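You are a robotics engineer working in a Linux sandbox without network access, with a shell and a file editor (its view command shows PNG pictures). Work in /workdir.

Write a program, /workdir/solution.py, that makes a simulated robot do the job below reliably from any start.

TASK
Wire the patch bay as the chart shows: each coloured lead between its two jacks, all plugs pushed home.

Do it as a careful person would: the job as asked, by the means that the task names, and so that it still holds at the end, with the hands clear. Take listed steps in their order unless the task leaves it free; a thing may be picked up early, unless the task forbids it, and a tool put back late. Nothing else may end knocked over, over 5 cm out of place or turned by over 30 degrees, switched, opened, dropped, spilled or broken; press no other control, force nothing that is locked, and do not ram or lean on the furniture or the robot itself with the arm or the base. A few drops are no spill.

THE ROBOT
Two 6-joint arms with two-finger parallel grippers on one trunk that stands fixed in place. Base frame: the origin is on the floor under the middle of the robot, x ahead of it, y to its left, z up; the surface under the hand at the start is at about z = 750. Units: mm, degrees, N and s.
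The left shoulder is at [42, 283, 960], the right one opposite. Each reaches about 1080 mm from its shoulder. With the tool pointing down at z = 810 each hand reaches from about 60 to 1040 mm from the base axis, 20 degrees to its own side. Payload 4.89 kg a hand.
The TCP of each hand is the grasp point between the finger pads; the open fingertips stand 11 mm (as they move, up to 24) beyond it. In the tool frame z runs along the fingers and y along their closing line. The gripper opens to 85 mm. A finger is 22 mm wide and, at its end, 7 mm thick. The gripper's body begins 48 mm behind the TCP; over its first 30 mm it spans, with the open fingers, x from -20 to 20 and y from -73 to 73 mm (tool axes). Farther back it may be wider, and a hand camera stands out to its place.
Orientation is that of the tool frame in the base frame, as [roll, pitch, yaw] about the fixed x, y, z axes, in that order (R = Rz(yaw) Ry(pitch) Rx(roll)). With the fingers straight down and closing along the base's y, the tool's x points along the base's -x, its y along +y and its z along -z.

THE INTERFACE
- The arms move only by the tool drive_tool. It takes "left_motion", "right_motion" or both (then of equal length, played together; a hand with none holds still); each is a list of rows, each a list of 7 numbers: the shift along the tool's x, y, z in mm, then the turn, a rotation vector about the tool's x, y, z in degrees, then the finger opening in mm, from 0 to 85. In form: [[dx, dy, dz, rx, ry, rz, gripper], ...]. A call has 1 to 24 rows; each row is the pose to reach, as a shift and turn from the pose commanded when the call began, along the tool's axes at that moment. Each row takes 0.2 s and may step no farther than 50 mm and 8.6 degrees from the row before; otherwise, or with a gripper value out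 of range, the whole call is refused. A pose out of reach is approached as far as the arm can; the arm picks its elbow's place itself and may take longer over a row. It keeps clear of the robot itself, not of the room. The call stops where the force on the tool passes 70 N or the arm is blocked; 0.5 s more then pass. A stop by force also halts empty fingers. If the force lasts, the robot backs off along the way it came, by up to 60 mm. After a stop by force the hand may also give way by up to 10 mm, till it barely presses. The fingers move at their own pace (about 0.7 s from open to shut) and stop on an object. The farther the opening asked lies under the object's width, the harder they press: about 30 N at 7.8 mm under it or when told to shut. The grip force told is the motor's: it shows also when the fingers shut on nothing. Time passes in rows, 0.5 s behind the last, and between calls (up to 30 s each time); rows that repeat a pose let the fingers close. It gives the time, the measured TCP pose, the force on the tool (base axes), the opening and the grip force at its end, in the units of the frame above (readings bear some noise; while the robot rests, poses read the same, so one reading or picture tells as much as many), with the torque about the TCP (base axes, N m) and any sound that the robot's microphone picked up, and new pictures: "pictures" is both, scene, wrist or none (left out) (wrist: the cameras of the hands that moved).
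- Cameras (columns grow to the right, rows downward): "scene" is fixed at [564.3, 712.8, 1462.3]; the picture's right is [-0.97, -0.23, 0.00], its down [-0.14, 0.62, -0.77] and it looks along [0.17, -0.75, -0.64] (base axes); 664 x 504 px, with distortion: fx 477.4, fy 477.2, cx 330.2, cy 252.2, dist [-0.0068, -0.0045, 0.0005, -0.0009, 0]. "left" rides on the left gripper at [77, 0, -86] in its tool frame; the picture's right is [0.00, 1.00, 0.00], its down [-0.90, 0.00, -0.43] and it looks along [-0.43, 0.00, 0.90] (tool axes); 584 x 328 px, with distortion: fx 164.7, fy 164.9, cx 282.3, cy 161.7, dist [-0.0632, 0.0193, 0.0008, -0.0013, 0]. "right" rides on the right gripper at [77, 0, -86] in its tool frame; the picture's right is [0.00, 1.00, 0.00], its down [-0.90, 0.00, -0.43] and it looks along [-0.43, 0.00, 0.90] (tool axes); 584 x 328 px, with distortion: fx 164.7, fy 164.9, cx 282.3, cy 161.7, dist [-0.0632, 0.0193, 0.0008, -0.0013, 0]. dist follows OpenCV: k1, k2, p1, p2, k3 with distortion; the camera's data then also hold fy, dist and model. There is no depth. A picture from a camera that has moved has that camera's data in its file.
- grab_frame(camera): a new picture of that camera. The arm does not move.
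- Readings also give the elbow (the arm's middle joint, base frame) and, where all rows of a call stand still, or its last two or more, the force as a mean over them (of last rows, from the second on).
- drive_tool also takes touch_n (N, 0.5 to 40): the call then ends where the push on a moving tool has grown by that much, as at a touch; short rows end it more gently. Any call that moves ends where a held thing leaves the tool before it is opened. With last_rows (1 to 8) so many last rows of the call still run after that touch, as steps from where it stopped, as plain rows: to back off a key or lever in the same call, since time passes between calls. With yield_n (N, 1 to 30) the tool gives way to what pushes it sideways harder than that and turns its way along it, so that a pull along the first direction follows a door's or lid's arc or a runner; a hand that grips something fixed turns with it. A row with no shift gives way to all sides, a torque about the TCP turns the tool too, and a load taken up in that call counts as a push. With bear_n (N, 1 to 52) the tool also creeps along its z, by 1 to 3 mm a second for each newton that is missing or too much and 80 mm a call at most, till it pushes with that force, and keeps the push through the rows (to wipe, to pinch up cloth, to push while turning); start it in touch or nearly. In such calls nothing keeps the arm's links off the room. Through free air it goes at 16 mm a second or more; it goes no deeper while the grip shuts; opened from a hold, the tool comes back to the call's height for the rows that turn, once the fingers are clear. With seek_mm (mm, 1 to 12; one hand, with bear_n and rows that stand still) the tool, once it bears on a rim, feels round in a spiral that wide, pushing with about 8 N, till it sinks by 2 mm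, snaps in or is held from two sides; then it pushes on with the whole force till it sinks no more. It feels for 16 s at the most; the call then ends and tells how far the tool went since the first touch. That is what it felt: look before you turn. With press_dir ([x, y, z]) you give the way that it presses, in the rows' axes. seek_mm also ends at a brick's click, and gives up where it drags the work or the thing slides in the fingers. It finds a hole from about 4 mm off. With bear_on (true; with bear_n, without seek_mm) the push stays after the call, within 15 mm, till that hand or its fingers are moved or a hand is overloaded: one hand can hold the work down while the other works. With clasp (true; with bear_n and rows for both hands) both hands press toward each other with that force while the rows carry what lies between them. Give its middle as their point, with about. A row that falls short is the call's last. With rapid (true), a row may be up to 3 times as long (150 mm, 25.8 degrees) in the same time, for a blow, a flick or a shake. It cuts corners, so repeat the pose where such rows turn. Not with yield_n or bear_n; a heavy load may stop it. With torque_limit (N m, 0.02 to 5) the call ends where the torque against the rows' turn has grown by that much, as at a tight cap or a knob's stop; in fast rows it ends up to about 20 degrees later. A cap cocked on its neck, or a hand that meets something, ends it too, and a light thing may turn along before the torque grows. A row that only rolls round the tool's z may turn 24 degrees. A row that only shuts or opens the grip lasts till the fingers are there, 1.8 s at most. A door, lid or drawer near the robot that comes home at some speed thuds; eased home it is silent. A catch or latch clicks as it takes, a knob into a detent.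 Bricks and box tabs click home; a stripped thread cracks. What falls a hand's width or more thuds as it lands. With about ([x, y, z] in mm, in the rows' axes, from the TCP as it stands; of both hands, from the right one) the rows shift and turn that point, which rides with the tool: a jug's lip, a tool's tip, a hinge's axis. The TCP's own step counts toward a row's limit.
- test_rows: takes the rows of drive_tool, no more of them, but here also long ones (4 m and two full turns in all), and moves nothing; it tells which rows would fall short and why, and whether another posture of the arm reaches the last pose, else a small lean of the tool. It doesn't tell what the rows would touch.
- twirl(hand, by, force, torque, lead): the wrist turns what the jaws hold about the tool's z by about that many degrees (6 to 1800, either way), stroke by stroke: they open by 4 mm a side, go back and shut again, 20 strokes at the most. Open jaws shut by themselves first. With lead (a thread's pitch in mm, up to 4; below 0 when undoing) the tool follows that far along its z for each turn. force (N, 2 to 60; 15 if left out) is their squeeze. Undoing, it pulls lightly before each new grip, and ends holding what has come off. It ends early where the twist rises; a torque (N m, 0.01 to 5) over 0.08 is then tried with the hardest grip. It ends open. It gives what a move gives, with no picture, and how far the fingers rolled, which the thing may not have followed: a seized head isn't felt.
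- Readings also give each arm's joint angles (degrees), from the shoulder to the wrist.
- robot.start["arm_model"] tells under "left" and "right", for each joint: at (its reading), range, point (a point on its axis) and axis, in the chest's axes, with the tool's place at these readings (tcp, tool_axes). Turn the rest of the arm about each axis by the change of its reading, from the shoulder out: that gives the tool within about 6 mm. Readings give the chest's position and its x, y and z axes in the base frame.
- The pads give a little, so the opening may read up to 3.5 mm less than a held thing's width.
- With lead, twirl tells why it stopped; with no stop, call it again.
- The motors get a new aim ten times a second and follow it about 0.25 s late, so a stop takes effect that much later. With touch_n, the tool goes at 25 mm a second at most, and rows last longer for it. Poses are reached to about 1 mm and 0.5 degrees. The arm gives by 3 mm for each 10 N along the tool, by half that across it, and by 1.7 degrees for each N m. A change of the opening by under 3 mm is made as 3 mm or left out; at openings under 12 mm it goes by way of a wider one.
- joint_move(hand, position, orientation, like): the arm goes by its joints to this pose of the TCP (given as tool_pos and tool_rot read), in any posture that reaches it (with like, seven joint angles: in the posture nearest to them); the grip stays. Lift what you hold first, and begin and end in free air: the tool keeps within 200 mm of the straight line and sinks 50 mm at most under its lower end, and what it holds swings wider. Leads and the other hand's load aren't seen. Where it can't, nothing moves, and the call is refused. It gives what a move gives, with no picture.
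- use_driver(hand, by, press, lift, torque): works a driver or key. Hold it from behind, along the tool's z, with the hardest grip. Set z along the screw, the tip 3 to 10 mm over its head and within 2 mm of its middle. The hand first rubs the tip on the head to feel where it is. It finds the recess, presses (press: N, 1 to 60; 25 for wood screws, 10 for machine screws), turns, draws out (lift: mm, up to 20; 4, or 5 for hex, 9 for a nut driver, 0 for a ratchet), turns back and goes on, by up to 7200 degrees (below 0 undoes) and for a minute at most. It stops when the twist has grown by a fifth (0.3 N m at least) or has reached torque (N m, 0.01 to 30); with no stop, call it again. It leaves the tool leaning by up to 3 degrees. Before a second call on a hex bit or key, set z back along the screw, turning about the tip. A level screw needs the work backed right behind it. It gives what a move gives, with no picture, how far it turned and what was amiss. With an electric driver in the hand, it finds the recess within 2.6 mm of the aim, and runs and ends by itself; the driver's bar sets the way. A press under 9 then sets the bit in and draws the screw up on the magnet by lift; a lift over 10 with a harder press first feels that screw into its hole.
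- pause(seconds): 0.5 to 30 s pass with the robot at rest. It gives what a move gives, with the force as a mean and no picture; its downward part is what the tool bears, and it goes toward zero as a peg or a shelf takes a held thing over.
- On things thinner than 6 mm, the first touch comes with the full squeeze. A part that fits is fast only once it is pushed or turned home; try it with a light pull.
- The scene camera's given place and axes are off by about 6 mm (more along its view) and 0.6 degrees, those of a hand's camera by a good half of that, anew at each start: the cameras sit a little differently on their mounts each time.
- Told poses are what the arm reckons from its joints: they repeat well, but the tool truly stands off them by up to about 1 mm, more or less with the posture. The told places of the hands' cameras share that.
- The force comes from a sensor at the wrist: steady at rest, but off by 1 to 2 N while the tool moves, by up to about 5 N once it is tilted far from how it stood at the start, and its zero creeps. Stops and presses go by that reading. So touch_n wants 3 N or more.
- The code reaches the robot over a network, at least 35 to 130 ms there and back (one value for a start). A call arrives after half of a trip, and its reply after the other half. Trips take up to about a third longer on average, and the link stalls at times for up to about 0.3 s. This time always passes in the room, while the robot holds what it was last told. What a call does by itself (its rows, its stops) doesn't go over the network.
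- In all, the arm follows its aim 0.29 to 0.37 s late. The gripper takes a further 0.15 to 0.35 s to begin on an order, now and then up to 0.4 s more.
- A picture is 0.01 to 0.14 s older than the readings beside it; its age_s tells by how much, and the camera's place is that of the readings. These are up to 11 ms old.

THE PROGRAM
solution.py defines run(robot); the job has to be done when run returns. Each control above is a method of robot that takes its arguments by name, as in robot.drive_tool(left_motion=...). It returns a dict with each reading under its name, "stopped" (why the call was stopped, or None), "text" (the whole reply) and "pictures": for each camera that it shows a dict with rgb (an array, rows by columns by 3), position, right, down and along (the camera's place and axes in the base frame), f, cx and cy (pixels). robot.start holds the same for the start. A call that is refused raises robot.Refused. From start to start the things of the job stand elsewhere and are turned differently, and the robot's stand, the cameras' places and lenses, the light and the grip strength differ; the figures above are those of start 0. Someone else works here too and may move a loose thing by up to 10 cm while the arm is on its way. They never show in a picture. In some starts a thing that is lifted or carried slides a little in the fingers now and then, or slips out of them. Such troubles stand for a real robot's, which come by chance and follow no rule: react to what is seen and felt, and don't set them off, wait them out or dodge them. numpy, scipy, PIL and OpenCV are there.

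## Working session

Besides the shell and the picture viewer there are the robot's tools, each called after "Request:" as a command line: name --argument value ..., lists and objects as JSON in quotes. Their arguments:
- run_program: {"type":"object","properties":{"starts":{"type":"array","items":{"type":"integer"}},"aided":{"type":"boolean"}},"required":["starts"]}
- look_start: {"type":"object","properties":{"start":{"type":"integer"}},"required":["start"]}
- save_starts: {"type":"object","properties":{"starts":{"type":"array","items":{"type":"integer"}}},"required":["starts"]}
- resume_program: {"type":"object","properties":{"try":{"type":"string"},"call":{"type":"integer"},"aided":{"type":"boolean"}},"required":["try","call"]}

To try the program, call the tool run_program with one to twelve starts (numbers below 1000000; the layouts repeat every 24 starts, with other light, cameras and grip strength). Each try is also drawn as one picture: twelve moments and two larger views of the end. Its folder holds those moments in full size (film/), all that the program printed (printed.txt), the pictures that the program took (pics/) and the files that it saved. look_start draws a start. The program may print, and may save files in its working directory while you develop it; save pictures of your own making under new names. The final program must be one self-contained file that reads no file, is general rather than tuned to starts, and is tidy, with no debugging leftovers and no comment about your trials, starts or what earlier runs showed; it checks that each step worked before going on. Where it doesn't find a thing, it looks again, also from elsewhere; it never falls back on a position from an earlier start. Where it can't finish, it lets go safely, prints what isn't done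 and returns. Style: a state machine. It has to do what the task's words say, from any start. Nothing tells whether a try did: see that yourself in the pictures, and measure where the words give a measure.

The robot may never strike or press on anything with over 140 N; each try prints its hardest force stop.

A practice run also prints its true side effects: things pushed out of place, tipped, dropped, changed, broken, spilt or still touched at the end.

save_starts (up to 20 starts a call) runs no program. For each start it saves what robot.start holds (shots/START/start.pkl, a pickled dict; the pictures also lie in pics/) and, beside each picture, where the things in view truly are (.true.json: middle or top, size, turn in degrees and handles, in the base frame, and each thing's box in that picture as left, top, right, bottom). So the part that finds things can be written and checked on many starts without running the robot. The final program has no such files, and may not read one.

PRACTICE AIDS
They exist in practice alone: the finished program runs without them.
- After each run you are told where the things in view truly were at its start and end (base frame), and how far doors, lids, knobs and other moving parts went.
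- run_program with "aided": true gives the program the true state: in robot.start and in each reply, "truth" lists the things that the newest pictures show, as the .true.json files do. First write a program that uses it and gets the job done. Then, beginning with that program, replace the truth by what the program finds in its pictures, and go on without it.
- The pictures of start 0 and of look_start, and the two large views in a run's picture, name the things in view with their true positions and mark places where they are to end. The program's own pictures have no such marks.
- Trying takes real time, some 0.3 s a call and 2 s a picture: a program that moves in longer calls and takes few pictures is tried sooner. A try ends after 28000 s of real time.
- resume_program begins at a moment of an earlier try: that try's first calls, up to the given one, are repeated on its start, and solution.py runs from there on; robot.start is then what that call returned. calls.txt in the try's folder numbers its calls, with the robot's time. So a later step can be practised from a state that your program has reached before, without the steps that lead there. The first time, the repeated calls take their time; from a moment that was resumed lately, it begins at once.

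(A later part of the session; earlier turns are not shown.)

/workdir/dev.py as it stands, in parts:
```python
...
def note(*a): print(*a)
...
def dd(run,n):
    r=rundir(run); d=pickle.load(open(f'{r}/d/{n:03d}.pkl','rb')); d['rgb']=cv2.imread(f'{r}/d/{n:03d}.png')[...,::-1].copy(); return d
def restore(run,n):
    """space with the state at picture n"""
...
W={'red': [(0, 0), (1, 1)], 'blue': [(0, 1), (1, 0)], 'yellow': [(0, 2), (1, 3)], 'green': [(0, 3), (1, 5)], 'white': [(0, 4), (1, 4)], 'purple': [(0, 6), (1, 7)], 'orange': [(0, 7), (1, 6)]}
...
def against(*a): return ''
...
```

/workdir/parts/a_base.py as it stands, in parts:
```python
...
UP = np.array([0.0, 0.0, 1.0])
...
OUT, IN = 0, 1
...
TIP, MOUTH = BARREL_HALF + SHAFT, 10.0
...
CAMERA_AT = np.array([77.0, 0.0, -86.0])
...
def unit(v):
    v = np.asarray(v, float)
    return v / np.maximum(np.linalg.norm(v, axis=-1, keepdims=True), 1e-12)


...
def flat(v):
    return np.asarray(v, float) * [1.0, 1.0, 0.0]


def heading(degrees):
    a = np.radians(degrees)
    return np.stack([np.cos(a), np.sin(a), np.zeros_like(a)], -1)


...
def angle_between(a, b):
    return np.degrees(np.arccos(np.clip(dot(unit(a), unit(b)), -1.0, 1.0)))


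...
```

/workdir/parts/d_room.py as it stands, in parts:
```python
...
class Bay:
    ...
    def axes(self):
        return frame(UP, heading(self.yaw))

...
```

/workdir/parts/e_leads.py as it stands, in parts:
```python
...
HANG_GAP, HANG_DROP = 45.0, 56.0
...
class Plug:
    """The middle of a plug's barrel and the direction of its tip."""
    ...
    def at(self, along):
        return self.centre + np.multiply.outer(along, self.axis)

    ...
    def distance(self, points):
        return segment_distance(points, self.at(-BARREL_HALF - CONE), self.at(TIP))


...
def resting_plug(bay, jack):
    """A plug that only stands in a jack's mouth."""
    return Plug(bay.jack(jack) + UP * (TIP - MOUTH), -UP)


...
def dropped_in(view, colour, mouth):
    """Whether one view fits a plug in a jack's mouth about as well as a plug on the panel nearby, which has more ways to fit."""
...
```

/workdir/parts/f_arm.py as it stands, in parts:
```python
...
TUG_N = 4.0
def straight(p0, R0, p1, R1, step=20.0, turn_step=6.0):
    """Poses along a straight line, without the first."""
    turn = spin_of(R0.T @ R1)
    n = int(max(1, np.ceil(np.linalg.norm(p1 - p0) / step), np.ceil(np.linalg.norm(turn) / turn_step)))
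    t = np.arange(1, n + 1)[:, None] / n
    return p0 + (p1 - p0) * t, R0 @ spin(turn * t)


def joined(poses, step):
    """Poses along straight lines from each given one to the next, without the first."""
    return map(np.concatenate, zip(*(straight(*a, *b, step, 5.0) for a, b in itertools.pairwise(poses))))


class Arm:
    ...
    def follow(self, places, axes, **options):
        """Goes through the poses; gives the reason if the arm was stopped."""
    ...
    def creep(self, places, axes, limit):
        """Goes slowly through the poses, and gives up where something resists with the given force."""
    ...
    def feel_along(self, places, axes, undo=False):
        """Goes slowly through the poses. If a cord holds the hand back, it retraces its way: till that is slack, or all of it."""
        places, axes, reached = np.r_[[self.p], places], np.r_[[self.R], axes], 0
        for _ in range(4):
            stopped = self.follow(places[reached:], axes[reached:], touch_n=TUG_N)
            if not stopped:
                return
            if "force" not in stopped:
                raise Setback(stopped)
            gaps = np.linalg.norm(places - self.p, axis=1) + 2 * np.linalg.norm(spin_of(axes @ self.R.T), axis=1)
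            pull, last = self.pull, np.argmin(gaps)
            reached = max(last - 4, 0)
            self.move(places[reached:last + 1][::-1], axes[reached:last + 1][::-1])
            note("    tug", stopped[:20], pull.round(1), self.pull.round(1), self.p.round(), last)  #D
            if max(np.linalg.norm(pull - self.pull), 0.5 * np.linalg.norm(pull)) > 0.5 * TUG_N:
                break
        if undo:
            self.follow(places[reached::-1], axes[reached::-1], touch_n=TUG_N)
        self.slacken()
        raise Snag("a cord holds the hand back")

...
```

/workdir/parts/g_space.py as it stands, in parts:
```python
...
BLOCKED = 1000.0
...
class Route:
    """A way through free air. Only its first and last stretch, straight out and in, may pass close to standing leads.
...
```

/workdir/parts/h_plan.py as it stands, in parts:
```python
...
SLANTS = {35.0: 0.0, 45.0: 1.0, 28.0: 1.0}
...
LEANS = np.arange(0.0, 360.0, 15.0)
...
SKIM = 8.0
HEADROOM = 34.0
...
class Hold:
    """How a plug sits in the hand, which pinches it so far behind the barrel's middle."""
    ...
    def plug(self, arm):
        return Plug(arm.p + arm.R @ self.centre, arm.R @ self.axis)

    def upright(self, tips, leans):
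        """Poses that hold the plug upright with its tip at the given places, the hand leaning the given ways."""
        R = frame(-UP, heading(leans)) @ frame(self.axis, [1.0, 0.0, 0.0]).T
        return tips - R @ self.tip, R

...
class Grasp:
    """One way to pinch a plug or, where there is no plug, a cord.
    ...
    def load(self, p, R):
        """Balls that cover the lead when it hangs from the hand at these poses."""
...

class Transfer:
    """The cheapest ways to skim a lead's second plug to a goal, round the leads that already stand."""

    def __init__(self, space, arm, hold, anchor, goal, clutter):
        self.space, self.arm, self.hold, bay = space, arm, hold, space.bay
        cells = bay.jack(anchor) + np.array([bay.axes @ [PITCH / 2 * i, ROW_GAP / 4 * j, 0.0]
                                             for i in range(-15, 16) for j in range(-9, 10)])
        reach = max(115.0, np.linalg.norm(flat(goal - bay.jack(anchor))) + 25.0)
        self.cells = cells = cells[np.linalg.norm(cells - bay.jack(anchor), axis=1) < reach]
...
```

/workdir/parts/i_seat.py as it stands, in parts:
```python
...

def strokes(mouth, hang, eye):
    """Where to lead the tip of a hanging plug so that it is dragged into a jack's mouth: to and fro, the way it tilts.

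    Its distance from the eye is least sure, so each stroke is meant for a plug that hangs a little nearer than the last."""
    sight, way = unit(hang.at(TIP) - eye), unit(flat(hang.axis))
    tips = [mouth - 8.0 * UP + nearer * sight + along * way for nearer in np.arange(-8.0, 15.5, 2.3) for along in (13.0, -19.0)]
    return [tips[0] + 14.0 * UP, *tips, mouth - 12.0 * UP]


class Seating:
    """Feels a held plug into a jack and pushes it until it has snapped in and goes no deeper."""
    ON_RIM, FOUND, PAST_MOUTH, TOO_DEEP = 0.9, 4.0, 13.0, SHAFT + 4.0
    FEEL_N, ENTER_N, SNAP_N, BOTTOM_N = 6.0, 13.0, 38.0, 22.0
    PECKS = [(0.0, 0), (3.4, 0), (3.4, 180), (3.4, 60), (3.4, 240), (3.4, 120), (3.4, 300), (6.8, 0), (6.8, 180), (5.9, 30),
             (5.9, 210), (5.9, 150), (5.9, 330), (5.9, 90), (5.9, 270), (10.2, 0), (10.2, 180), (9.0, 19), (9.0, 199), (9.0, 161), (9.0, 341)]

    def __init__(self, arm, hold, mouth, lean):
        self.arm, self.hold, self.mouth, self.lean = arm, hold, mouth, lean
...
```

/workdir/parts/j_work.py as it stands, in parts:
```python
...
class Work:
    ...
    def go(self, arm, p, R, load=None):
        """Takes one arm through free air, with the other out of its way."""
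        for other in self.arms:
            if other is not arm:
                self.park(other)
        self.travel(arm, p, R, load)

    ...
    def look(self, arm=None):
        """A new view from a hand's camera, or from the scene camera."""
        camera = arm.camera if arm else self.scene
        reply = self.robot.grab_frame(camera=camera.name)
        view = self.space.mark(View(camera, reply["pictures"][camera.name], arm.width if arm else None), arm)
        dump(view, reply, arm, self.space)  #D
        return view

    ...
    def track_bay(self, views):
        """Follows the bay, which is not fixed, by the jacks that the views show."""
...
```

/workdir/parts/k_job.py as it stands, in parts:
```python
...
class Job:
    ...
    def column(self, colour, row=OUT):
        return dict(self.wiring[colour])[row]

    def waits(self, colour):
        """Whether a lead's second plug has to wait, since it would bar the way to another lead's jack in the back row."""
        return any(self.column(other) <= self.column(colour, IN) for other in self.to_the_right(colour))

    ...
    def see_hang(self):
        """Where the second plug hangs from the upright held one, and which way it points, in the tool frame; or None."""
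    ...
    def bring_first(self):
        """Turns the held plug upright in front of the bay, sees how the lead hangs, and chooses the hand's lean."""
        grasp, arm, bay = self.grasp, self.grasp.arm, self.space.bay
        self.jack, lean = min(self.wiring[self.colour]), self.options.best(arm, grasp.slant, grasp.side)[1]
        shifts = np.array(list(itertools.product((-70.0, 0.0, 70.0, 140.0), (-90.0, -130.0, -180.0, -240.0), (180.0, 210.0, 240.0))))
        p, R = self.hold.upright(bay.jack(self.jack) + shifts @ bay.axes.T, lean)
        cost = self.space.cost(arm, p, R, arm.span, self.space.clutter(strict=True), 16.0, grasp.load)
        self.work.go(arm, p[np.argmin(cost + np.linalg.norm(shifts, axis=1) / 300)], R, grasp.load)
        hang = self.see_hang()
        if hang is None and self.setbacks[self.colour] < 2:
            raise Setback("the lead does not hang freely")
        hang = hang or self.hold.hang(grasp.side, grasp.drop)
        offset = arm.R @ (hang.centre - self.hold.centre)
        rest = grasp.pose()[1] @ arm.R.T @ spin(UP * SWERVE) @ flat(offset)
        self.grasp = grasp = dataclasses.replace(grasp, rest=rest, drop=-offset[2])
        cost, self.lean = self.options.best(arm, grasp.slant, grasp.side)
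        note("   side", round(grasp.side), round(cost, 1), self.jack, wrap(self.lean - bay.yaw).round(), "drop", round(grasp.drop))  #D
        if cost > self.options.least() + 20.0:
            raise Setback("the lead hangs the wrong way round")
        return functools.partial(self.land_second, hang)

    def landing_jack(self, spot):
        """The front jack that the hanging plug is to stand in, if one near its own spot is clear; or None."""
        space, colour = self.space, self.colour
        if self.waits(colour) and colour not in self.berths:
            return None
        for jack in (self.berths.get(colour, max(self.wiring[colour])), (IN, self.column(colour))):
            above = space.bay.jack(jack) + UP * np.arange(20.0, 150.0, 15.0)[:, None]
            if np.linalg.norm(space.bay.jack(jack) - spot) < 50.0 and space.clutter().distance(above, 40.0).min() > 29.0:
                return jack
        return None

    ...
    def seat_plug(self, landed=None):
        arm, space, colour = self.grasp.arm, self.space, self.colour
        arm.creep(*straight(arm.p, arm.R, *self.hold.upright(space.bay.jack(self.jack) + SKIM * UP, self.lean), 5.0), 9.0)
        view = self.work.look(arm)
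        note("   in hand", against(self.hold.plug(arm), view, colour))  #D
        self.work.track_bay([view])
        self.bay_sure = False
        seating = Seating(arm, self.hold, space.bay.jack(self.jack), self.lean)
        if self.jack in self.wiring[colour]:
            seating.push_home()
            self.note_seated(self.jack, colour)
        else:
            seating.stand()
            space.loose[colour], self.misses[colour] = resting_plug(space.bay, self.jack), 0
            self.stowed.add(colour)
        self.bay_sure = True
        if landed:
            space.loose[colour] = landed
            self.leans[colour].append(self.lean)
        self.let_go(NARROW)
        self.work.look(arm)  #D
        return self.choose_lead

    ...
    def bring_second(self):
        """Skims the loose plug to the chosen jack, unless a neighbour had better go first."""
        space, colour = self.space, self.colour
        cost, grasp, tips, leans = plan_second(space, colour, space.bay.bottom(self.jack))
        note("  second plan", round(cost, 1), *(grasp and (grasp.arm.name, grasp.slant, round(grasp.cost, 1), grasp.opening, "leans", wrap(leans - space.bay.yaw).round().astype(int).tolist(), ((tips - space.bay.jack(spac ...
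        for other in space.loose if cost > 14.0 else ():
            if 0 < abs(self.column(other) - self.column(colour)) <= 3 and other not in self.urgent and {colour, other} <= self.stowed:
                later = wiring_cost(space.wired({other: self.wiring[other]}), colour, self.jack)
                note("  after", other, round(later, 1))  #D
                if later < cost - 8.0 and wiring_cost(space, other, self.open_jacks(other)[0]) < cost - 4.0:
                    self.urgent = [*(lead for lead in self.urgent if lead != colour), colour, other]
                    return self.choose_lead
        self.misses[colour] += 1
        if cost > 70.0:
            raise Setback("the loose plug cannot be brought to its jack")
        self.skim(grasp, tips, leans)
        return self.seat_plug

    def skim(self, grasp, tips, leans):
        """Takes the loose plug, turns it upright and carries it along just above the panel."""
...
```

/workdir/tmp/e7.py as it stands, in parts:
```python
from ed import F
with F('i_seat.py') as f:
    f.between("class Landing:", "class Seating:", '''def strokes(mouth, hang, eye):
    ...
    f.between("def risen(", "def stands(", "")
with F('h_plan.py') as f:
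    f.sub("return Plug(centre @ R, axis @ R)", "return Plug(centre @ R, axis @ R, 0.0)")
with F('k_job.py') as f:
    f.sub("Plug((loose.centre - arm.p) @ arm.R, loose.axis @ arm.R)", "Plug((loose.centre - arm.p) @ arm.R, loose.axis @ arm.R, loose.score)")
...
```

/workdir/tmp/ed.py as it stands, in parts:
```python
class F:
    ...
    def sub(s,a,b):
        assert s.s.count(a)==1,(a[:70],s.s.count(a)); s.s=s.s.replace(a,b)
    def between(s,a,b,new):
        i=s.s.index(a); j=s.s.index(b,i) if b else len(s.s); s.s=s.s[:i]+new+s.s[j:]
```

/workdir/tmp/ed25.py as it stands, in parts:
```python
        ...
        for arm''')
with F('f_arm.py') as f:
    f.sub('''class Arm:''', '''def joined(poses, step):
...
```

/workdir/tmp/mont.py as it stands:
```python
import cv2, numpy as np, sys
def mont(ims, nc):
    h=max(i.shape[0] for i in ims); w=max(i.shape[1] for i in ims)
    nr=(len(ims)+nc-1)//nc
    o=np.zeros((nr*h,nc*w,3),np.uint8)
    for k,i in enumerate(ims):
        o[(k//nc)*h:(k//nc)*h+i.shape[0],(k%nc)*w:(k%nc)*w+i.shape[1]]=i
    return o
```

```bash
cd /workdir/tmp && sed -n 300,318p ../parts/k_job.py && cat > e41.py <<'EOF'
from ed import F
with F('i_seat.py') as f:
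    f.between('def strokes(','class Seating:','''def strokes(mouth, hang, eye, doubt):
    """Where to lead the tip of a hanging plug so that it is dragged into a jack's mouth: to and fro, the way it tilts.

    Its distance from the eye is least sure, so each stroke is meant for a plug that hangs a little nearer than the last."""
    sight, way = unit(hang.at(TIP) - eye), unit(flat(hang.axis))
    tips = [mouth - 8.0 * UP + nearer * sight + along * way for nearer in 3.5 + np.arange(-doubt, doubt + 0.5, 2.3) for along in (13.0, -19.0)]
    return [tips[0] + 14.0 * UP, *tips, mouth - 12.0 * UP]


''')
with F('h_plan.py') as f:
    f.sub('''class Transfer:''','''def plan_landing(space, grasp, hold, hang, mouth, lean):
    """The lean, near the given one, that leaves the hand room to work the hanging plug into a jack's mouth: (cost, lean)."""
    arm, clutter, turns = grasp.arm, space.clutter(), np.arange(-45.0, 46.0, 5.0)
    R = hold.upright(mouth, lean + turns)[1]
    p = mouth - R @ hang.at(TIP)
    stroking = space.cost(arm, p + 18.0 * heading(LEANS[::3, None]) - 10.0 * UP, R, arm.span, clutter).max(0)
    hovering = space.cost(arm, p + HEADROOM * UP, R, arm.span, clutter, 16.0, grasp.load)
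    cost = stroking + 0.3 * hovering + BLOCKED * (hovering > 0.8 * Route.ENTANGLING) + np.abs(turns) / 8
    return cost.min(), lean + turns[np.argmin(cost)]


class Transfer:''')
with F('k_job.py') as f:
    f.sub('''        return functools.partial(self.land_second, hang)
''','''        return functools.partial(self.hover, hang)
''')
    f.between('    def landing_jack(','        self.bay_sure = False\n','''    def landing_jacks(self):
        """The front jacks that the hanging plug may stand in, the best one first."""
        space, colour = self.space, self.colour
        if self.waits(colour) and colour not in self.berths:
            return
        for jack in (self.berths.get(colour, max(self.wiring[colour])), (IN, self.column(colour))):
            above = space.bay.jack(jack) + UP * np.arange(20.0, 150.0, 15.0)[:, None]
            if abs(jack[1] - self.column(colour)) <= 1 and space.clutter().distance(above, 40.0).min() > 29.0:
                yield jack

    def hover(self, hang):
        """Brings the hanging plug over a front jack or, if none will do, over the spot that it hangs toward."""
        grasp, bay = self.grasp, self.space.bay
        for jack in self.landing_jacks():
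            spot = bay.jack(jack)
            cost, lean = plan_landing(self.space, grasp, self.hold, hang, spot, self.lean)
            note("   landing plan", jack, round(cost, 1), round(lean - self.lean))  #D
            if cost < 20.0:
                break
        else:
            jack, lean = None, self.lean
            spot = bay.jack(self.jack) + max(np.linalg.norm(grasp.rest), HANG_GAP) * heading(lean + grasp.side)
        R = self.hold.upright(spot, lean)[1]
        self.work.go(grasp.arm, spot + HEADROOM * UP - R @ hang.at(TIP), R, grasp.load)
        grasp.arm.tether = grasp.arm.p
        self.searched.clear()
        return functools.partial(self.land_second, hang, spot, jack, 0)

    def land_second(self, hang, spot, jack, tries):
        """Sets the hanging plug down first. If it is to drop into a jack's mouth and has not, it is lifted for another try."""
        arm, above = self.grasp.arm, (self.grasp.arm.p, self.grasp.arm.R)
        if (seen := self.see_hang()) and seen.score > hang.score - 0.08:
            hang = seen
        note("   landing", ((spot - self.space.bay.jack(self.jack)) @ self.space.bay.axes).round(), jack, hang is seen, tries)  #D
        R, bay = arm.R, self.space.bay
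        offset = Plug(R @ hang.centre, R @ hang.axis)
        tips = strokes(bay.jack(jack), offset, R @ CAMERA_AT, 11.5 + 4.6 * tries) if jack else [spot + 12.0 * UP] * 4 + [spot - 12.0 * UP]
        arm.creep(*joined([above, *((tip - offset.at(TIP), R) for tip in tips)], 5.0), 9.0)
        view = self.aim()
        if jack and tries < 2 and not dropped_in(view, self.colour, self.space.bay.jack(jack)):
            arm.feel_along(*joined([(arm.p, arm.R), (flat(arm.p) + UP * above[0][2], arm.R), above], 6.0))
            return functools.partial(self.land_second, Plug(hang.centre, hang.axis, 0.0), spot, jack, tries + 1)
        return functools.partial(self.seat_plug, Plug(resting_plug(bay, jack).centre if jack else spot + TIP * UP, -UP, 0.0))

    # ........................................................ plugs on the bay

    def aim(self):
        """Holds the plug just over its jack; gives the view by which the bay's place is checked from there."""
        arm = self.grasp.arm
        arm.creep(*straight(arm.p, arm.R, *self.hold.upright(self.space.bay.jack(self.jack) + SKIM * UP, self.lean), 5.0, 4.0), 9.0)
        view = self.work.look(arm)
        note("   in hand", against(self.hold.plug(arm), view, self.colour))  #D
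        self.work.track_bay([view])
        return view

    def seat_plug(self, landed=None):
        arm, space, colour = self.grasp.arm, self.space, self.colour
''')
    f.sub('''        self.skim(grasp, tips, leans)
        return self.seat_plug
''','''        self.skim(grasp, tips, leans)
        self.aim()
        return self.seat_plug
''')
EOF
cat ed.py; python3 e41.py; sed -n 280,360p ../parts/k_job.py
```

```text
        jack = self.landing_jack(spot)
        self.work.go(arm, (bay.jack(jack) if jack else spot) + HEADROOM * UP - R @ hang.at(TIP), R, grasp.load)
        arm.tether = arm.p
        self.searched.clear()
        if (seen := self.see_hang()) and seen.score > hang.score - 0.08:
            hang = seen
        note("   landing", ((spot - bay.jack(self.jack)) @ bay.axes).round(), jack, hang is seen)  #D
        hang = Plug(R @ hang.centre, R @ hang.axis)
        if jack:
            tips, landed = strokes(self.space.bay.jack(jack), hang, R @ CAMERA_AT), resting_plug(self.space.bay, jack).centre
        else:
            tips, landed = [spot + 12.0 * UP] * 4 + [spot - 12.0 * UP], spot + TIP * UP
        arm.creep(*joined([(arm.p, R), *((tip - hang.at(TIP), R) for tip in tips)], 5.0), 9.0)
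        return functools.partial(self.seat_plug, Plug(landed, -UP, 0.0))

    # ........................................................ plugs on the bay

    def seat_plug(self, landed=None):
        arm, space, colour = self.grasp.arm, self.space, self.colour
class F:
    def __init__(s,f): s.f='/workdir/parts/'+f if '/' not in f else f; s.s=open(s.f).read()
    def __enter__(s): return s
    def __exit__(s,t,*a):
        if t is None: open(s.f,'w').write(s.s)
    def sub(s,a,b):
        assert s.s.count(a)==1,(a[:70],s.s.count(a)); s.s=s.s.replace(a,b)
    def between(s,a,b,new):
        i=s.s.index(a); j=s.s.index(b,i) if b else len(s.s); s.s=s.s[:i]+new+s.s[j:]
        if cost > self.options.least() + 20.0:
            raise Setback("the lead hangs the wrong way round")
        return functools.partial(self.hover, hang)

    def landing_jacks(self):
        """The front jacks that the hanging plug may stand in, the best one first."""
        space, colour = self.space, self.colour
        if self.waits(colour) and colour not in self.berths:
            return
        for jack in (self.berths.get(colour, max(self.wiring[colour])), (IN, self.column(colour))):
            above = space.bay.jack(jack) + UP * np.arange(20.0, 150.0, 15.0)[:, None]
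            if abs(jack[1] - self.column(colour)) <= 1 and space.clutter().distance(above, 40.0).min() > 29.0:
                yield jack

    def hover(self, hang):
        """Brings the hanging plug over a front jack or, if none will do, over the spot that it hangs toward."""
        grasp, bay = self.grasp, self.space.bay
        for jack in self.landing_jacks():
            spot = bay.jack(jack)
            cost, lean = plan_landing(self.space, grasp, self.hold, hang, spot, self.lean)
            note("   landing plan", jack, round(cost, 1), round(lean - self.lean))  #D
            if cost < 20.0:
                break
        else:
            jack, lean = None, self.lean
            spot = bay.jack(self.jack) + max(np.linalg.norm(grasp.rest), HANG_GAP) * heading(lean + grasp.side)
        R = self.hold.upright(spot, lean)[1]
        self.work.go(grasp.arm, spot + HEADROOM * UP - R @ hang.at(TIP), R, grasp.load)
        grasp.arm.tether = grasp.arm.p
        self.searched.clear()
        return functools.partial(self.land_second, hang, spot, jack, 0)

    def land_second(self, hang, spot, jack, tries):
        """Sets the hanging plug down first. If it is to drop into a jack's mouth and has not, it is lifted for another try."""
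        arm, above = self.grasp.arm, (self.grasp.arm.p, self.grasp.arm.R)
        if (seen := self.see_hang()) and seen.score > hang.score - 0.08:
            hang = seen
        note("   landing", ((spot - self.space.bay.jack(self.jack)) @ self.space.bay.axes).round(), jack, hang is seen, tries)  #D
        R, bay = arm.R, self.space.bay
        offset = Plug(R @ hang.centre, R @ hang.axis)
        tips = strokes(bay.jack(jack), offset, R @ CAMERA_AT, 11.5 + 4.6 * tries) if jack else [spot + 12.0 * UP] * 4 + [spot - 12.0 * UP]
        arm.creep(*joined([above, *((tip - offset.at(TIP), R) for tip in tips)], 5.0), 9.0)
        view = self.aim()
        if jack and tries < 2 and not dropped_in(view, self.colour, self.space.bay.jack(jack)):
            arm.feel_along(*joined([(arm.p, arm.R), (flat(arm.p) + UP * above[0][2], arm.R), above], 6.0))
            return functools.partial(self.land_second, Plug(hang.centre, hang.axis, 0.0), spot, jack, tries + 1)
        return functools.partial(self.seat_plug, Plug(resting_plug(bay, jack).centre if jack else spot + TIP * UP, -UP, 0.0))

    # ........................................................ plugs on the bay

    def aim(self):
        """Holds the plug just over its jack; gives the view by which the bay's place is checked from there."""
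        arm = self.grasp.arm
        arm.creep(*straight(arm.p, arm.R, *self.hold.upright(self.space.bay.jack(self.jack) + SKIM * UP, self.lean), 5.0, 4.0), 9.0)
        view = self.work.look(arm)
        note("   in hand", against(self.hold.plug(arm), view, self.colour))  #D
        self.work.track_bay([view])
        return view

    def seat_plug(self, landed=None):
        arm, space, colour = self.grasp.arm, self.space, self.colour
        self.bay_sure = False
        seating = Seating(arm, self.hold, space.bay.jack(self.jack), self.lean)
        if self.jack in self.wiring[colour]:
            seating.push_home()
            self.note_seated(self.jack, colour)
        else:
            seating.stand()
            space.loose[colour], self.misses[colour] = resting_plug(space.bay, self.jack), 0
            self.stowed.add(colour)
        self.bay_sure = True
        if landed:
            space.loose[colour] = landed
            self.leans[colour].append(self.lean)
        self.let_go(NARROW)
        self.work.look(arm)  #D
        return self.choose_lead

    def note_seated(self, jack, colour):
        self.space.seated[jack], self.space.sags[colour] = colour, Sag()
        self.space.loose.pop(colour, None)
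```

```bash
cd /workdir/tmp && cat > e42.py <<'EOF'
from ed import F
with F('k_job.py') as f:
    f.sub('''        arm.creep(*joined([above, *((tip - offset.at(TIP), R) for tip in tips)], 5.0), 9.0)
''','''        poses = [(tip - offset.at(TIP), R) for tip in tips]
        arm.creep(*joined([above, *poses], 5.0), 9.0)
''')
    f.sub('''(flat(arm.p) + UP * above[0][2], arm.R), above]''','''poses[-1], above]''')
EOF
python3 e42.py; cd ..; cat > tmp/k1.py <<'EOF'
from dev import *
import dev,re; dev.note=lambda *a:None
for d in sorted(glob.glob('/workdir/runs/033*'))+sorted(glob.glob('/workdir/runs/025*')):
    r=d.split('/')[-1]; out=[]
    for l in open(d+'/log.txt'):
        m=re.match(r'\[ *([\d.]+) c(\d+) p(\d+)\] (.*)',l)
        if not m: continue
        t=m[4].strip()
        if t.startswith('STATE'): col=t.split()[-1]
        if t.startswith('side') and col!='red':
            s=t.split(); side=float(s[1]); lean=float(s[5]); drop=float(s[7]) if len(s)>7 else 56.; p=int(m[3])
            sp=restore(r,p-1); dn=dd(r,p-1)['cam']
            if dn=='scene': continue
            arm=next(a for a in sp.arms if a.name==dn)
            slant=angle_between(arm.R[:,2],-UP); slant=min(SLANTS,key=lambda x:abs(x-slant))
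            hold=Hold(slant,6.); hang=hold.hang(side,drop)
            plug=Plug([0,0,900],-UP); g=Grasp(arm,plug,plug.centre,plug.axis,-heading(0.),45*heading(side),slant,6.,drop=drop); arm.width=13
            j={'yellow':(1,2),'green':(1,3),'purple':(1,5)}.get(col,W[col][1])
            c,le=plan_landing(sp,g,hold,hang,sp.bay.jack(j),lean+sp.bay.yaw)
            out.append(f"{col[:3]} l{lean:.0f} c{c:.1f} d{le-lean-sp.bay.yaw:.0f}")
    print(r,' | '.join(out))
EOF
./py tmp/k1.py
```

```text
033_start101 blu l-16 c0.1 d0 | yel l-16 c0.0 d0 | gre l-16 c0.0 d0 | whi l-16 c0.0 d0 | pur l-26 c0.0 d0 | ora l-61 c1.0 d-5 | ora l-46 c3.0 d-15
033_start105 blu l-25 c1.7 d-5 | yel l-5 c0.0 d0 | gre l-5 c0.0 d0 | whi l-5 c0.0 d0 | pur l-20 c0.0 d0 | ora l-65 c0.1 d-0
033_start113 blu l1 c1.3 d-5 | yel l-9 c0.0 d0 | gre l-4 c0.0 d0 | whi l1 c0.0 d0 | pur l-44 c0.0 d0 | ora l-24 c1.1 d-5
033_start115 blu l2 c1.2 d0 | yel l-13 c0.0 d0 | gre l2 c0.0 d0 | whi l2 c0.0 d0 | pur l-33 c0.0 d0 | ora l-23 c1.7 d-10
033_start116 blu l-10 c2.0 d-10 | yel l-1 c0.0 d0 | gre l-0 c0.0 d0 | whi l-0 c0.0 d0 | pur l-30 c0.0 d0 | ora l-45 c0.6 d0
033_start118 blu l-2 c2.1 d-10 | yel l-2 c0.0 d0 | yel l-2 c0.0 d0 | gre l-2 c0.0 d0 | whi l-2 c0.0 d0 | pur l-47 c0.0 d0 | ora l-47 c0.0 d0
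033_start216 blu l4 c3.0 d-20 | yel l-7 c0.0 d0 | gre l8 c0.0 d0 | whi l-2 c0.0 d0 | pur l-16 c0.0 d0 | ora l-1 c3.2 d-20
033_start217 blu l7 c2.9 d-15 | yel l-3 c0.0 d0 | gre l-3 c0.0 d0 | whi l2 c0.0 d0 | pur l-38 c0.0 d0 | ora l-38 c0.0 d0
033_start218 blu l-21 c1.4 d-5 | yel l-10 c0.0 d0 | gre l-10 c0.0 d0 | whi l-10 c0.0 d0 | pur l-26 c0.0 d0 | ora l-70 c0.7 d-5 | ora l-56 c2.3 d-15
033_start219 blu l1 c15.8 d-45 | yel l-14 c0.0 d-0 | gre l-4 c0.0 d0 | whi l-3 c0.0 d0 | pur l-19 c0.0 d0 | ora l-24 c1.5 d-10
033_start222 blu l4 c2.0 d-10 | yel l-16 c0.0 d0 | gre l4 c0.3 d0 | whi l-11 c0.0 d0 | pur l-21 c0.0 d0 | ora l-56 c0.5 d0
033_start223 blu l-12 c0.2 d0 | yel l-17 c0.0 d0 | gre l-12 c0.0 d0 | whi l-12 c0.0 d0 | pur l-32 c0.0 d0 | ora l-57 c0.9 d-0 | ora l-12 c4.1 d5 | ora l-12 c15.5 d-45
025_start101 blu l-16 c0.1 d0 | yel l-16 c0.0 d0 | yel l-26 c0.0 d0 | gre l-16 c0.0 d0 | whi l-16 c0.0 d0 | pur l-17 c0.0 d0 | ora l-61 c1.0 d-5 | ora l-46 c35.7 d-15
025_start103 blu l-12 c0.7 d0 | yel l-17 c0.0 d0 | gre l-17 c0.0 d0 | whi l-12 c0.0 d0 | pur l-17 c0.0 d0 | ora l-57 c0.6 d-5 | ora l-57 c0.6 d-0 | ora l-12 c1.1 d-5
025_start105 blu l-15 c3.3 d-20 | yel l-5 c0.0 d0 | gre l-10 c0.0 d0 | whi l-5 c0.0 d0 | pur l-15 c0.0 d0 | ora l-65 c0.0 d0 | ora l-50 c0.1 d-0 | ora l-50 c0.2 d0 | ora l-50 c1.2 d0 | ora l-51 c0.1 d0 | ora l-51 c0.0 d0
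025_start106 blu l7 c2.7 d-15 | blu l2 c6.9 d-45 | yel l7 c0.0 d0 | gre l-3 c0.0 d0 | whi l7 c0.0 d0 | pur l-8 c0.0 d0 | ora l-38 c0.0 d0
025_start107 blu l-3 c1.9 d-10 | yel l-18 c0.0 d0 | yel l-18 c0.0 d0 | gre l-18 c0.0 d0 | whi l-18 c0.0 d0 | pur l-19 c0.0 d0 | ora l-63 c0.7 d-5 | ora l-18 c2.0 d-10
025_start111 blu l-0 c7.3 d-45 | yel l20 c0.0 d0 | gre l-5 c0.0 d0 | whi l10 c0.0 d0 | pur l-15 c0.0 d0 | ora l-40 c0.0 d-0
025_start113 
025_start115 blu l2 c0.3 d0 | gre l-13 c0.0 d0
025_start116 
025_start117 blu l-0 c3.9 d-25 | yel l-0 c0.0 d0 | gre l-5 c0.0 d0 | whi l-1 c0.0 d0 | pur l-0 c0.0 d0 | ora l-50 c0.7 d-5 | ora l-60 c15.3 d-25 | ora l-35 c2.5 d-15
025_start118 blu l-2 c4.2 d-30 | yel l-7 c0.0 d0 | gre l-1 c0.0 d0 | whi l-2 c0.0 d0 | pur l-17 c0.0 d0 | ora l-47 c0.0 d-0
025_start98 blu l-11 c2.4 d-10 | yel l-11 c0.0 d0 | gre l-11 c0.0 d0 | whi l-16 c0.0 d0 | whi l-16 c0.0 d0 | whi l-16 c0.0 d0 | whi l-11 c0.0 d0 | pur l-11 c0.0 d0 | ora l-71 c0.9 d-5 | ora l-71 c1.2 d-10 | ora l-56 c1.1 d-5
```

```bash
cd /workdir && cat tmp/x_slide.py; ls runs | grep -E "start(13|37|61|109)\b"; ls runs/*start13* | head -40; ls shots | tr '\n' ' '
```

```text
_RESUME = ('016_start13', 325)
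class Job(Job):
    def move_lead(self, colour, grasp, bend, way):
        self.pinch(grasp, colour); arm = grasp.arm; p0 = arm.p + 2 * UP; f0 = arm.force; R = arm.R
        ax = unit(flat(grasp.plug.axis)); note("axis", ax.round(2), "chart", self.space.chart.axes[:, 2].round(2))
        for k in range(1, 30):
            arm.line(p0 + 5.0 * k * ax, R, step=3.0); note("slide", 5 * k, (arm.force - f0).round(1), arm.width)
            if k % 6 == 0: self.work.look(arm)
            if np.linalg.norm(arm.force - f0) > 25: break
        self.work.look(arm); self.work.look()
        return None
016_start13
017_start13
019_start37
runs/016_start13:
calls.txt
d
film
film.png
log.txt
pics
printed.txt
solution.py

runs/017_start13:
calls.txt
d
film
film.png
log.txt
pics
printed.txt
solution.py
0 1 10 11 113 115 116 12 13 14 15 16 17 18 19 2 20 200 201 202 203 204 205 206 207 208 209 21 210 211 212 213 214 215 216 217 218 219 22 220 221 222 223 224 225 226 227 228 229 23 230 231 232 233 234 235 236 237 238 239 240 241 242 243 244 245 246 247 248 249 250 251 252 253 254 255 256 257 258 259 260 261 262 263 264 265 266 267 268 269 270 271 272 273 274 275 276 3 4 5 6 7 8 9 
```

Request:
look_start --start 13

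```text
time_s: 0.0
left_tool_pos: [421.5, 560.3, 1115.3]
left_tool_rot: [180.0, 0.0, -180.0]
left_ft_force: [0.0, 0.0, 0.0]
left_ft_torque: [0.0, 0.0, 0.0]
left_gripper_width: 85.2
left_grasp_force: 0.0
left_joint angles: [-41.4, -17.6, 0.0, 108.7, 91.2, 90.0, -41.4]
left_elbow: [-31.0, 330.0, 1365.0]
right_tool_pos: [512.6, -353.2, 1013.6]
right_tool_rot: [-180.0, 0.1, 180.0]
right_ft_force: [0.0, 0.0, 0.0]
right_ft_torque: [0.0, 0.0, 0.0]
right_gripper_width: 85.2
right_grasp_force: 0.1
right_joint angles: [-8.6, -4.5, 0.0, 113.5, 109.1, 90.0, -8.6]
right_elbow: [28.2, -408.0, 1383.8]
chest position: [-0.2, 0.0, 960.0]
chest axes: [[1.0, 0.0, 0.0], [0.0, 1.0, 0.0], [0.0, 0.0, 1.0]]
pictures: runs/034_start13/pics/000_scene.png, runs/034_start13/pics/000_right.png, runs/034_start13/pics/000_left.png
```

View /workdir/runs/034_start13/pics/000_scene.png

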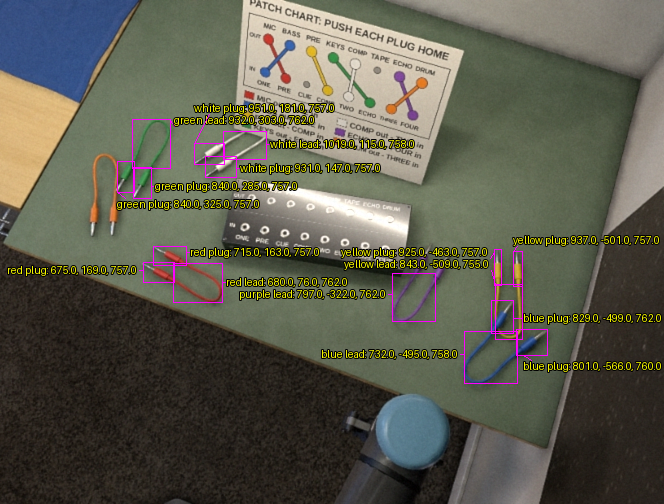

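```bash
cd /workdir; grep -n "white" runs/016_start13/log.txt | head -30; cat runs/017_start13/log.txt | tail -50 | cut -c1-170; python3 -c "
import json
d=json.load(open('shots/13/pics/000_scene.true.json'))
for t in (d if isinstance(d,list) else d['things']):
    if 'white' in t['name'] or 'chart' in t['name'] or 'stand' in t['name'] or 'bay' in t['name']: print(t)
"
```

```text
8:[   8.1 c6 p2] {'red': [(0, 0), (1, 1)], 'blue': [(0, 1), (1, 0)], 'yellow': [(0, 2), (1, 3)], 'green': [(0, 3), (1, 5)], 'white': [(0, 4), (1, 4)], 'purple': [(0, 6), (1, 7)], 'orange': [(0, 7), (1, 6)]}
346:[ 696.5 c327 p81] STATE find_lead white
353:[ 709.1 c333 p84] STATE plan_lead white
356:[ 709.1 c333 p84] STATE move_lead white
357:[ 709.1 c333 p84]   grasp white left plug 70 False 0.1 [937. 141. 757.] to [ 712. -231.  757.] 90
363:[ 733.9 c342 p86] STATE recover white
366:[ 739.1 c343 p86] STATE recover white
369:[ 744.4 c344 p86] STATE recover white
373:[ 745.8 c345 p86] STATE recover white
375:[ 751.0 c348 p86] STATE choose_lead white
415:[ 787.6 c363 p93] STATE find_lead white
420:[ 792.1 c364 p93] STATE recover white
421:[ 792.1 c364 p93] STATE choose_lead white
425:[ 795.7 c366 p94] STATE find_lead white
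432:[ 803.3 c369 p95] STATE recover white
433:[ 803.3 c369 p95] STATE choose_lead white
437:[ 807.1 c371 p96] STATE find_lead white
444:[ 813.8 c374 p97] STATE recover white
445:[ 813.8 c374 p97] STATE choose_lead white
449:[ 818.7 c376 p98] STATE find_lead white
454:[ 823.3 c377 p98] STATE recover white
[   0.0 c325 p80] STATE choose_lead green
[   0.0 c325 p80] no snapshot [Errno 2] No such file or directory: 'd/state_325.pkl'
[   0.0 c325 p80]     route  right [0, 1] [(1.7, 0.1)]
[ 695.6 c327 p81]    fixtures: chart [1035.  -54.  750.] -87.7 0.732
[ 695.6 c327 p81]    fixtures: bay [869. -99. 802.] -78.7 0.05 0.047
[ 695.6 c327 p81] STATE find_lead white
[ 695.6 c327 p81]    look_at left [4.2, 5.4] [952. 195. 884.]
[ 695.6 c327 p81]     route  left [0, 1] [(2.8, 0.1)]
[ 701.7 c329 p82]    look_at left [4.1] [934. 271. 800.]
[ 701.7 c329 p82]     route  left [0, 1] [(1.0, 0.1)]
[ 705.3 c331 p83]    look_at left [7.4] [919. 182. 878.]
[ 705.3 c331 p83]     route  left [0, 1] [(0.6, 0.1)]
[ 708.2 c333 p84] STATE plan_lead white
[ 708.2 c333 p84]   direct 1000.0 least 0.9 2 plugs None
[ 708.2 c333 p84]   move 2.5
[ 708.2 c333 p84] STATE move_lead white
[ 708.2 c333 p84]     route  left [0, 12, 1] [(0.2, 0.1), (0.3, 0.1)]
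[ 711.5 c335 p85]    last look [-0.1  0.3  0. ] 0.3 1.02 1.0 | TRUE along 0.9 off [-0.7 -1.   0. ] ang 2.8
[ 716.7 c337 p85]    width 13.9 26.6 [-0.7 -0.4 -0. ] [-0.2  1.6  0.7]
[ 716.7 c337 p85] axis [-0.85  0.53  0.  ] chart [-0.87 -0.03  0.5 ]
[ 717.8 c338 p85] slide 5 [ 1.2 -0.6 -2. ] 13.9
[ 718.9 c339 p85] slide 10 [ 1.2 -0.3 -1.9] 13.9
[ 720.1 c340 p85] slide 15 [ 0.8 -0.8 -1.9] 13.9
[ 721.2 c341 p85] slide 20 [ 1.1 -0.8 -1.6] 13.9
[ 722.3 c342 p85] slide 25 [ 0.7 -1.2 -1.9] 13.9
[ 723.5 c343 p85] slide 30 [ 0.5 -1.4 -1.7] 13.9
[ 724.7 c345 p86] slide 35 [ 0.9 -0.8 -1.4] 13.9
[ 725.8 c346 p86] slide 40 [ 0.7 -1.3 -1.9] 13.9
[ 726.9 c347 p86] slide 45 [ 0.9 -1.  -1.7] 13.9
[ 728.1 c348 p86] slide 50 [ 0.8 -1.  -1.6] 13.9
[ 729.2 c349 p86] slide 55 [ 1.  -1.1 -1.5] 13.9
[ 730.3 c350 p86] slide 60 [ 0.4 -1.4 -1.6] 13.9
[ 731.5 c352 p87] slide 65 [ 0.4 -1.4 -2. ] 13.9
[ 732.7 c353 p87] slide 70 [ 1.  -1.5 -1.1] 13.9
[ 733.8 c354 p87] slide 75 [ 0.8 -1.2 -1. ] 13.9
[ 735.0 c355 p87] slide 80 [ 1.  -1.4 -1.9] 13.9
[ 736.1 c356 p87] slide 85 [ 0.9 -1.1 -1.5] 13.9
[ 737.2 c357 p87] slide 90 [ 0.9 -0.6 -1.2] 13.9
[ 738.4 c359 p88] slide 95 [ 0.9 -0.6 -1.7] 13.9
[ 739.5 c360 p88] slide 100 [ 1.3 -1.  -1.6] 13.9
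[ 740.7 c361 p88] slide 105 [ 1.3 -1.6 -1.9] 13.9
[ 741.8 c362 p88] slide 110 [ 0.8 -1.  -1.8] 13.9
[ 743.0 c363 p88] slide 115 [ 0.6 -0.9 -1.7] 13.9
[ 744.1 c364 p88] slide 120 [ 0.9 -1.2 -1.5] 13.9
[ 745.3 c366 p89] slide 125 [ 1.  -1.1 -1.2] 13.9
[ 746.5 c367 p89] slide 130 [ 0.8 -0.9 -1.5] 13.9
[ 747.6 c368 p89] slide 135 [ 0.6 -1.8 -1.5] 13.9
[ 748.7 c369 p89] slide 140 [ 1.1 -0.7 -1.5] 13.9
[ 749.9 c370 p89] slide 145 [ 0.9 -1.3 -1.6] 13.9
[ 749.9 c372 p91] END real 572
{'name': 'white lead', 'centre': [1019.0, 115.0, 758.0], 'corners': [[981.0, 163.0, 758.0], [960.0, 128.0, 757.0], [1051.0, 82.0, 762.0], [1062.0, 105.0, 772.0]], 'top_z': 772.0, 'box': [223, 131, 266, 159]}
{'name': 'white plug', 'centre': [931.0, 147.0, 757.0], 'size': [14.0, 14.0, 74.0], 'yaw': -125.0, 'tilt': 90, 'foot_top_z': [749.0, 764.0], 'box': [205, 156, 236, 177]}
{'name': 'white plug', 'centre': [951.0, 181.0, 757.0], 'size': [14.0, 14.0, 74.0], 'yaw': -94.0, 'tilt': 89, 'foot_top_z': [749.0, 765.0], 'box': [194, 143, 224, 164]}
```

```bash
cd /workdir && cat tmp/pm.py; ls runs/017_start13/d | head -40; python3 tmp/pm.py 3 1.0 017s13/82 83 84 85 87 89 90 91 92 2>&1 | tail -2
```

```text
import sys; sys.path.insert(0,'/workdir/tmp')
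from mont import *
import glob,os
# pm.py ncol scale RUN/N[:crop] ...
nc=int(sys.argv[1]); sc=float(sys.argv[2]); ims=[]
for a in sys.argv[3:]:
    if '/' in a: r,n=a.split('/')
    else: n=a
    run=glob.glob('/workdir/runs/'+r.replace('s','_start'))[0]
    crop=None
    if ':' in n: n,c=n.split(':'); crop=list(map(int,c.split(',')))
    f=f'{run}/d/o{int(n[1:]):03d}.jpg' if n[0]=='o' else f'{run}/d/{int(n):03d}.png'
    if not os.path.exists(f): f=f'{run}/d/{int(n.lstrip("o")):03d}.png'
    i=cv2.imread(f); s=sc
    if crop: i=i[crop[1]:crop[3],crop[0]:crop[2]]; s=sc*min(584/i.shape[1],328/i.shape[0])
    elif i.shape[0]>400: s=sc*.8
    i=cv2.resize(i,None,fx=s,fy=s,interpolation=cv2.INTER_CUBIC if s>1 else cv2.INTER_AREA); cv2.putText(i,r+'/'+n,(5,18),0,0.6,(0,255,255),2); ims.append(i)
cv2.imwrite('/workdir/tmp/v.png',mont(ims,nc))
081.pkl
081.png
082.pkl
082.png
083.pkl
083.png
084.pkl
084.png
085.pkl
085.png
086.pkl
086.png
087.pkl
087.png
088.pkl
088.png
089.pkl
089.png
090.pkl
090.png
091.pkl
091.png
o081.jpg
o082.jpg
o083.jpg
o084.jpg
         ^^^^^^^
AttributeError: 'NoneType' object has no attribute 'shape'
```

```bash
cd /workdir && python3 tmp/pm.py 3 1.0 017s13/82 83 84 85 87 89 90 91 81 2>&1 | tail -2
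```

```text
(no output)
```

View /workdir/tmp/v.png

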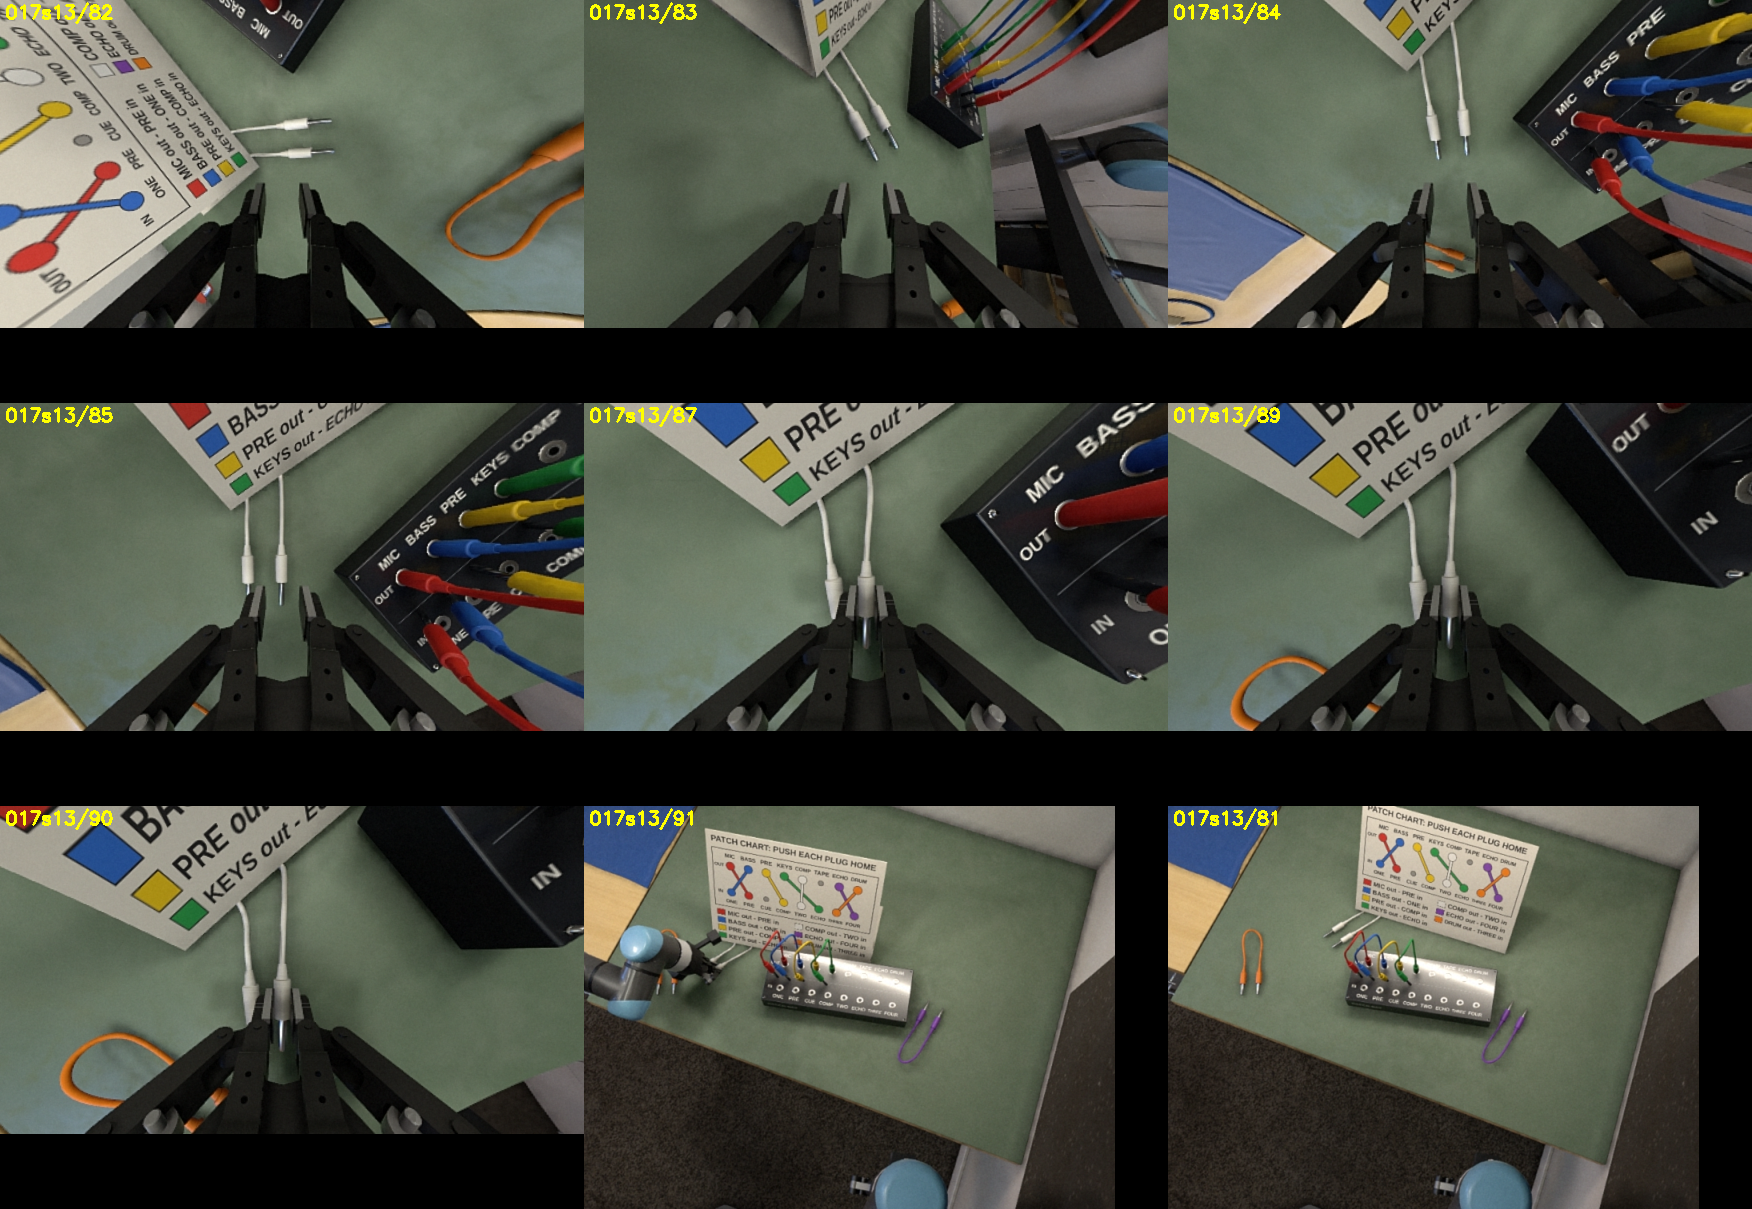

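```bash
cd /workdir && grep -l "caught under" runs/*/log.txt; grep -n "white" runs/019_start37/log.txt | head -40 | cut -c1-150; cat > tmp/e43.py <<'EOF'
from ed import F
with F('f_arm.py') as f:
    f.sub('''        for _ in range(4):
            stopped = self.follow(places[reached:], axes[reached:], touch_n=TUG_N)
''','''        for limit in TUG_N * np.array([1.0, 1.0, 1.35, 1.7, 1.7]):
            stopped = self.follow(places[reached:], axes[reached:], touch_n=limit)
''')
EOF
cd tmp; python3 e43.py; grep -h -A3 -B3 "tug" ../runs/033_start219/log.txt | cut -c1-170 | head -40
```

```text
runs/019_start37/log.txt
8:[   9.8 c6 p2] {'red': [(0, 0), (1, 1)], 'blue': [(0, 1), (1, 0)], 'yellow': [(0, 2), (1, 3)], 'green': [(0, 3), (1, 5)], 'white': [(0, 4), (1, 4)],
383:[ 842.7 c375 p83] STATE find_lead white
390:[ 853.7 c381 p86] SETBACK the white lead is caught under the chart
391:[ 853.7 c381 p86] STATE recover white
392:[ 853.7 c381 p86] STATE choose_lead white
396:[ 859.6 c383 p87] STATE find_lead white
403:[ 873.5 c389 p90] SETBACK the white lead is caught under the chart
404:[ 873.5 c389 p90] STATE recover white
405:[ 873.5 c389 p90] STATE choose_lead white
409:[ 879.4 c391 p91] STATE find_lead white
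416:[ 893.3 c397 p94] SETBACK the white lead is caught under the chart
417:[ 893.3 c397 p94] STATE recover white
418:[ 893.3 c397 p94] STATE choose_lead white
422:[ 899.2 c399 p95] STATE find_lead white
429:[ 913.9 c405 p98] STATE plan_lead white
432:[ 913.9 c405 p98] STATE move_lead white
433:[ 913.9 c405 p98]   grasp white left plug 70 False 0.1 [941. 141. 757.] to [ 710. -195.  757.] 90
440:[ 952.6 c416 p100] STATE recover white
444:[ 960.0 c419 p101] STATE recover white
448:[ 971.8 c423 p102] STATE recover white
452:[ 976.9 c426 p103] STATE recover white
453:[ 983.2 c429 p103] STATE choose_lead white
478:[1012.6 c441 p108] STATE find_lead white
485:[1020.0 c444 p109] STATE recover white
486:[1020.0 c444 p109] STATE choose_lead white
[ 470.2 c201 p53]    width 14.0 24.4 [-0.3  0.1 -0.3] [-1.  -2.4  0.8]
[ 471.7 c202 p53] STATE bring_first blue
[ 471.7 c202 p53]     route  left [0, 2, 1] [(15.9, 5.7), (1.1, 0.1)]
[ 474.0 c204 p53]     tug stopped in row 2 (le [ 0.1 -0.1 -0. ] [-0.2  0.  -0.1] [622. 392. 805.] 0
[ 476.1 c206 p53]     tug stopped in row 2 (le [-0.8 -1.   0.4] [ 0.6 -0.1  0.1] [622. 391. 806.] 0
[ 478.3 c208 p53]     tug stopped in row 2 (le [-1.6 -0.5  0.2] [-0.   0.2 -0.4] [622. 391. 806.] 0
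[ 480.6 c210 p53]     tug stopped in row 2 (le [-1.4 -0.4  0.5] [-0.7 -0.6  0.2] [622. 392. 805.] 0
[ 480.6 c210 p53] SETBACK a cord holds the hand back
[ 480.6 c210 p53] STATE recover blue
[ 485.6 c211 p53]     route  left [0, 2, 18, 1] [(7.2, 1.6), (0.7, 0.1), (0.9, 0.1)]
```

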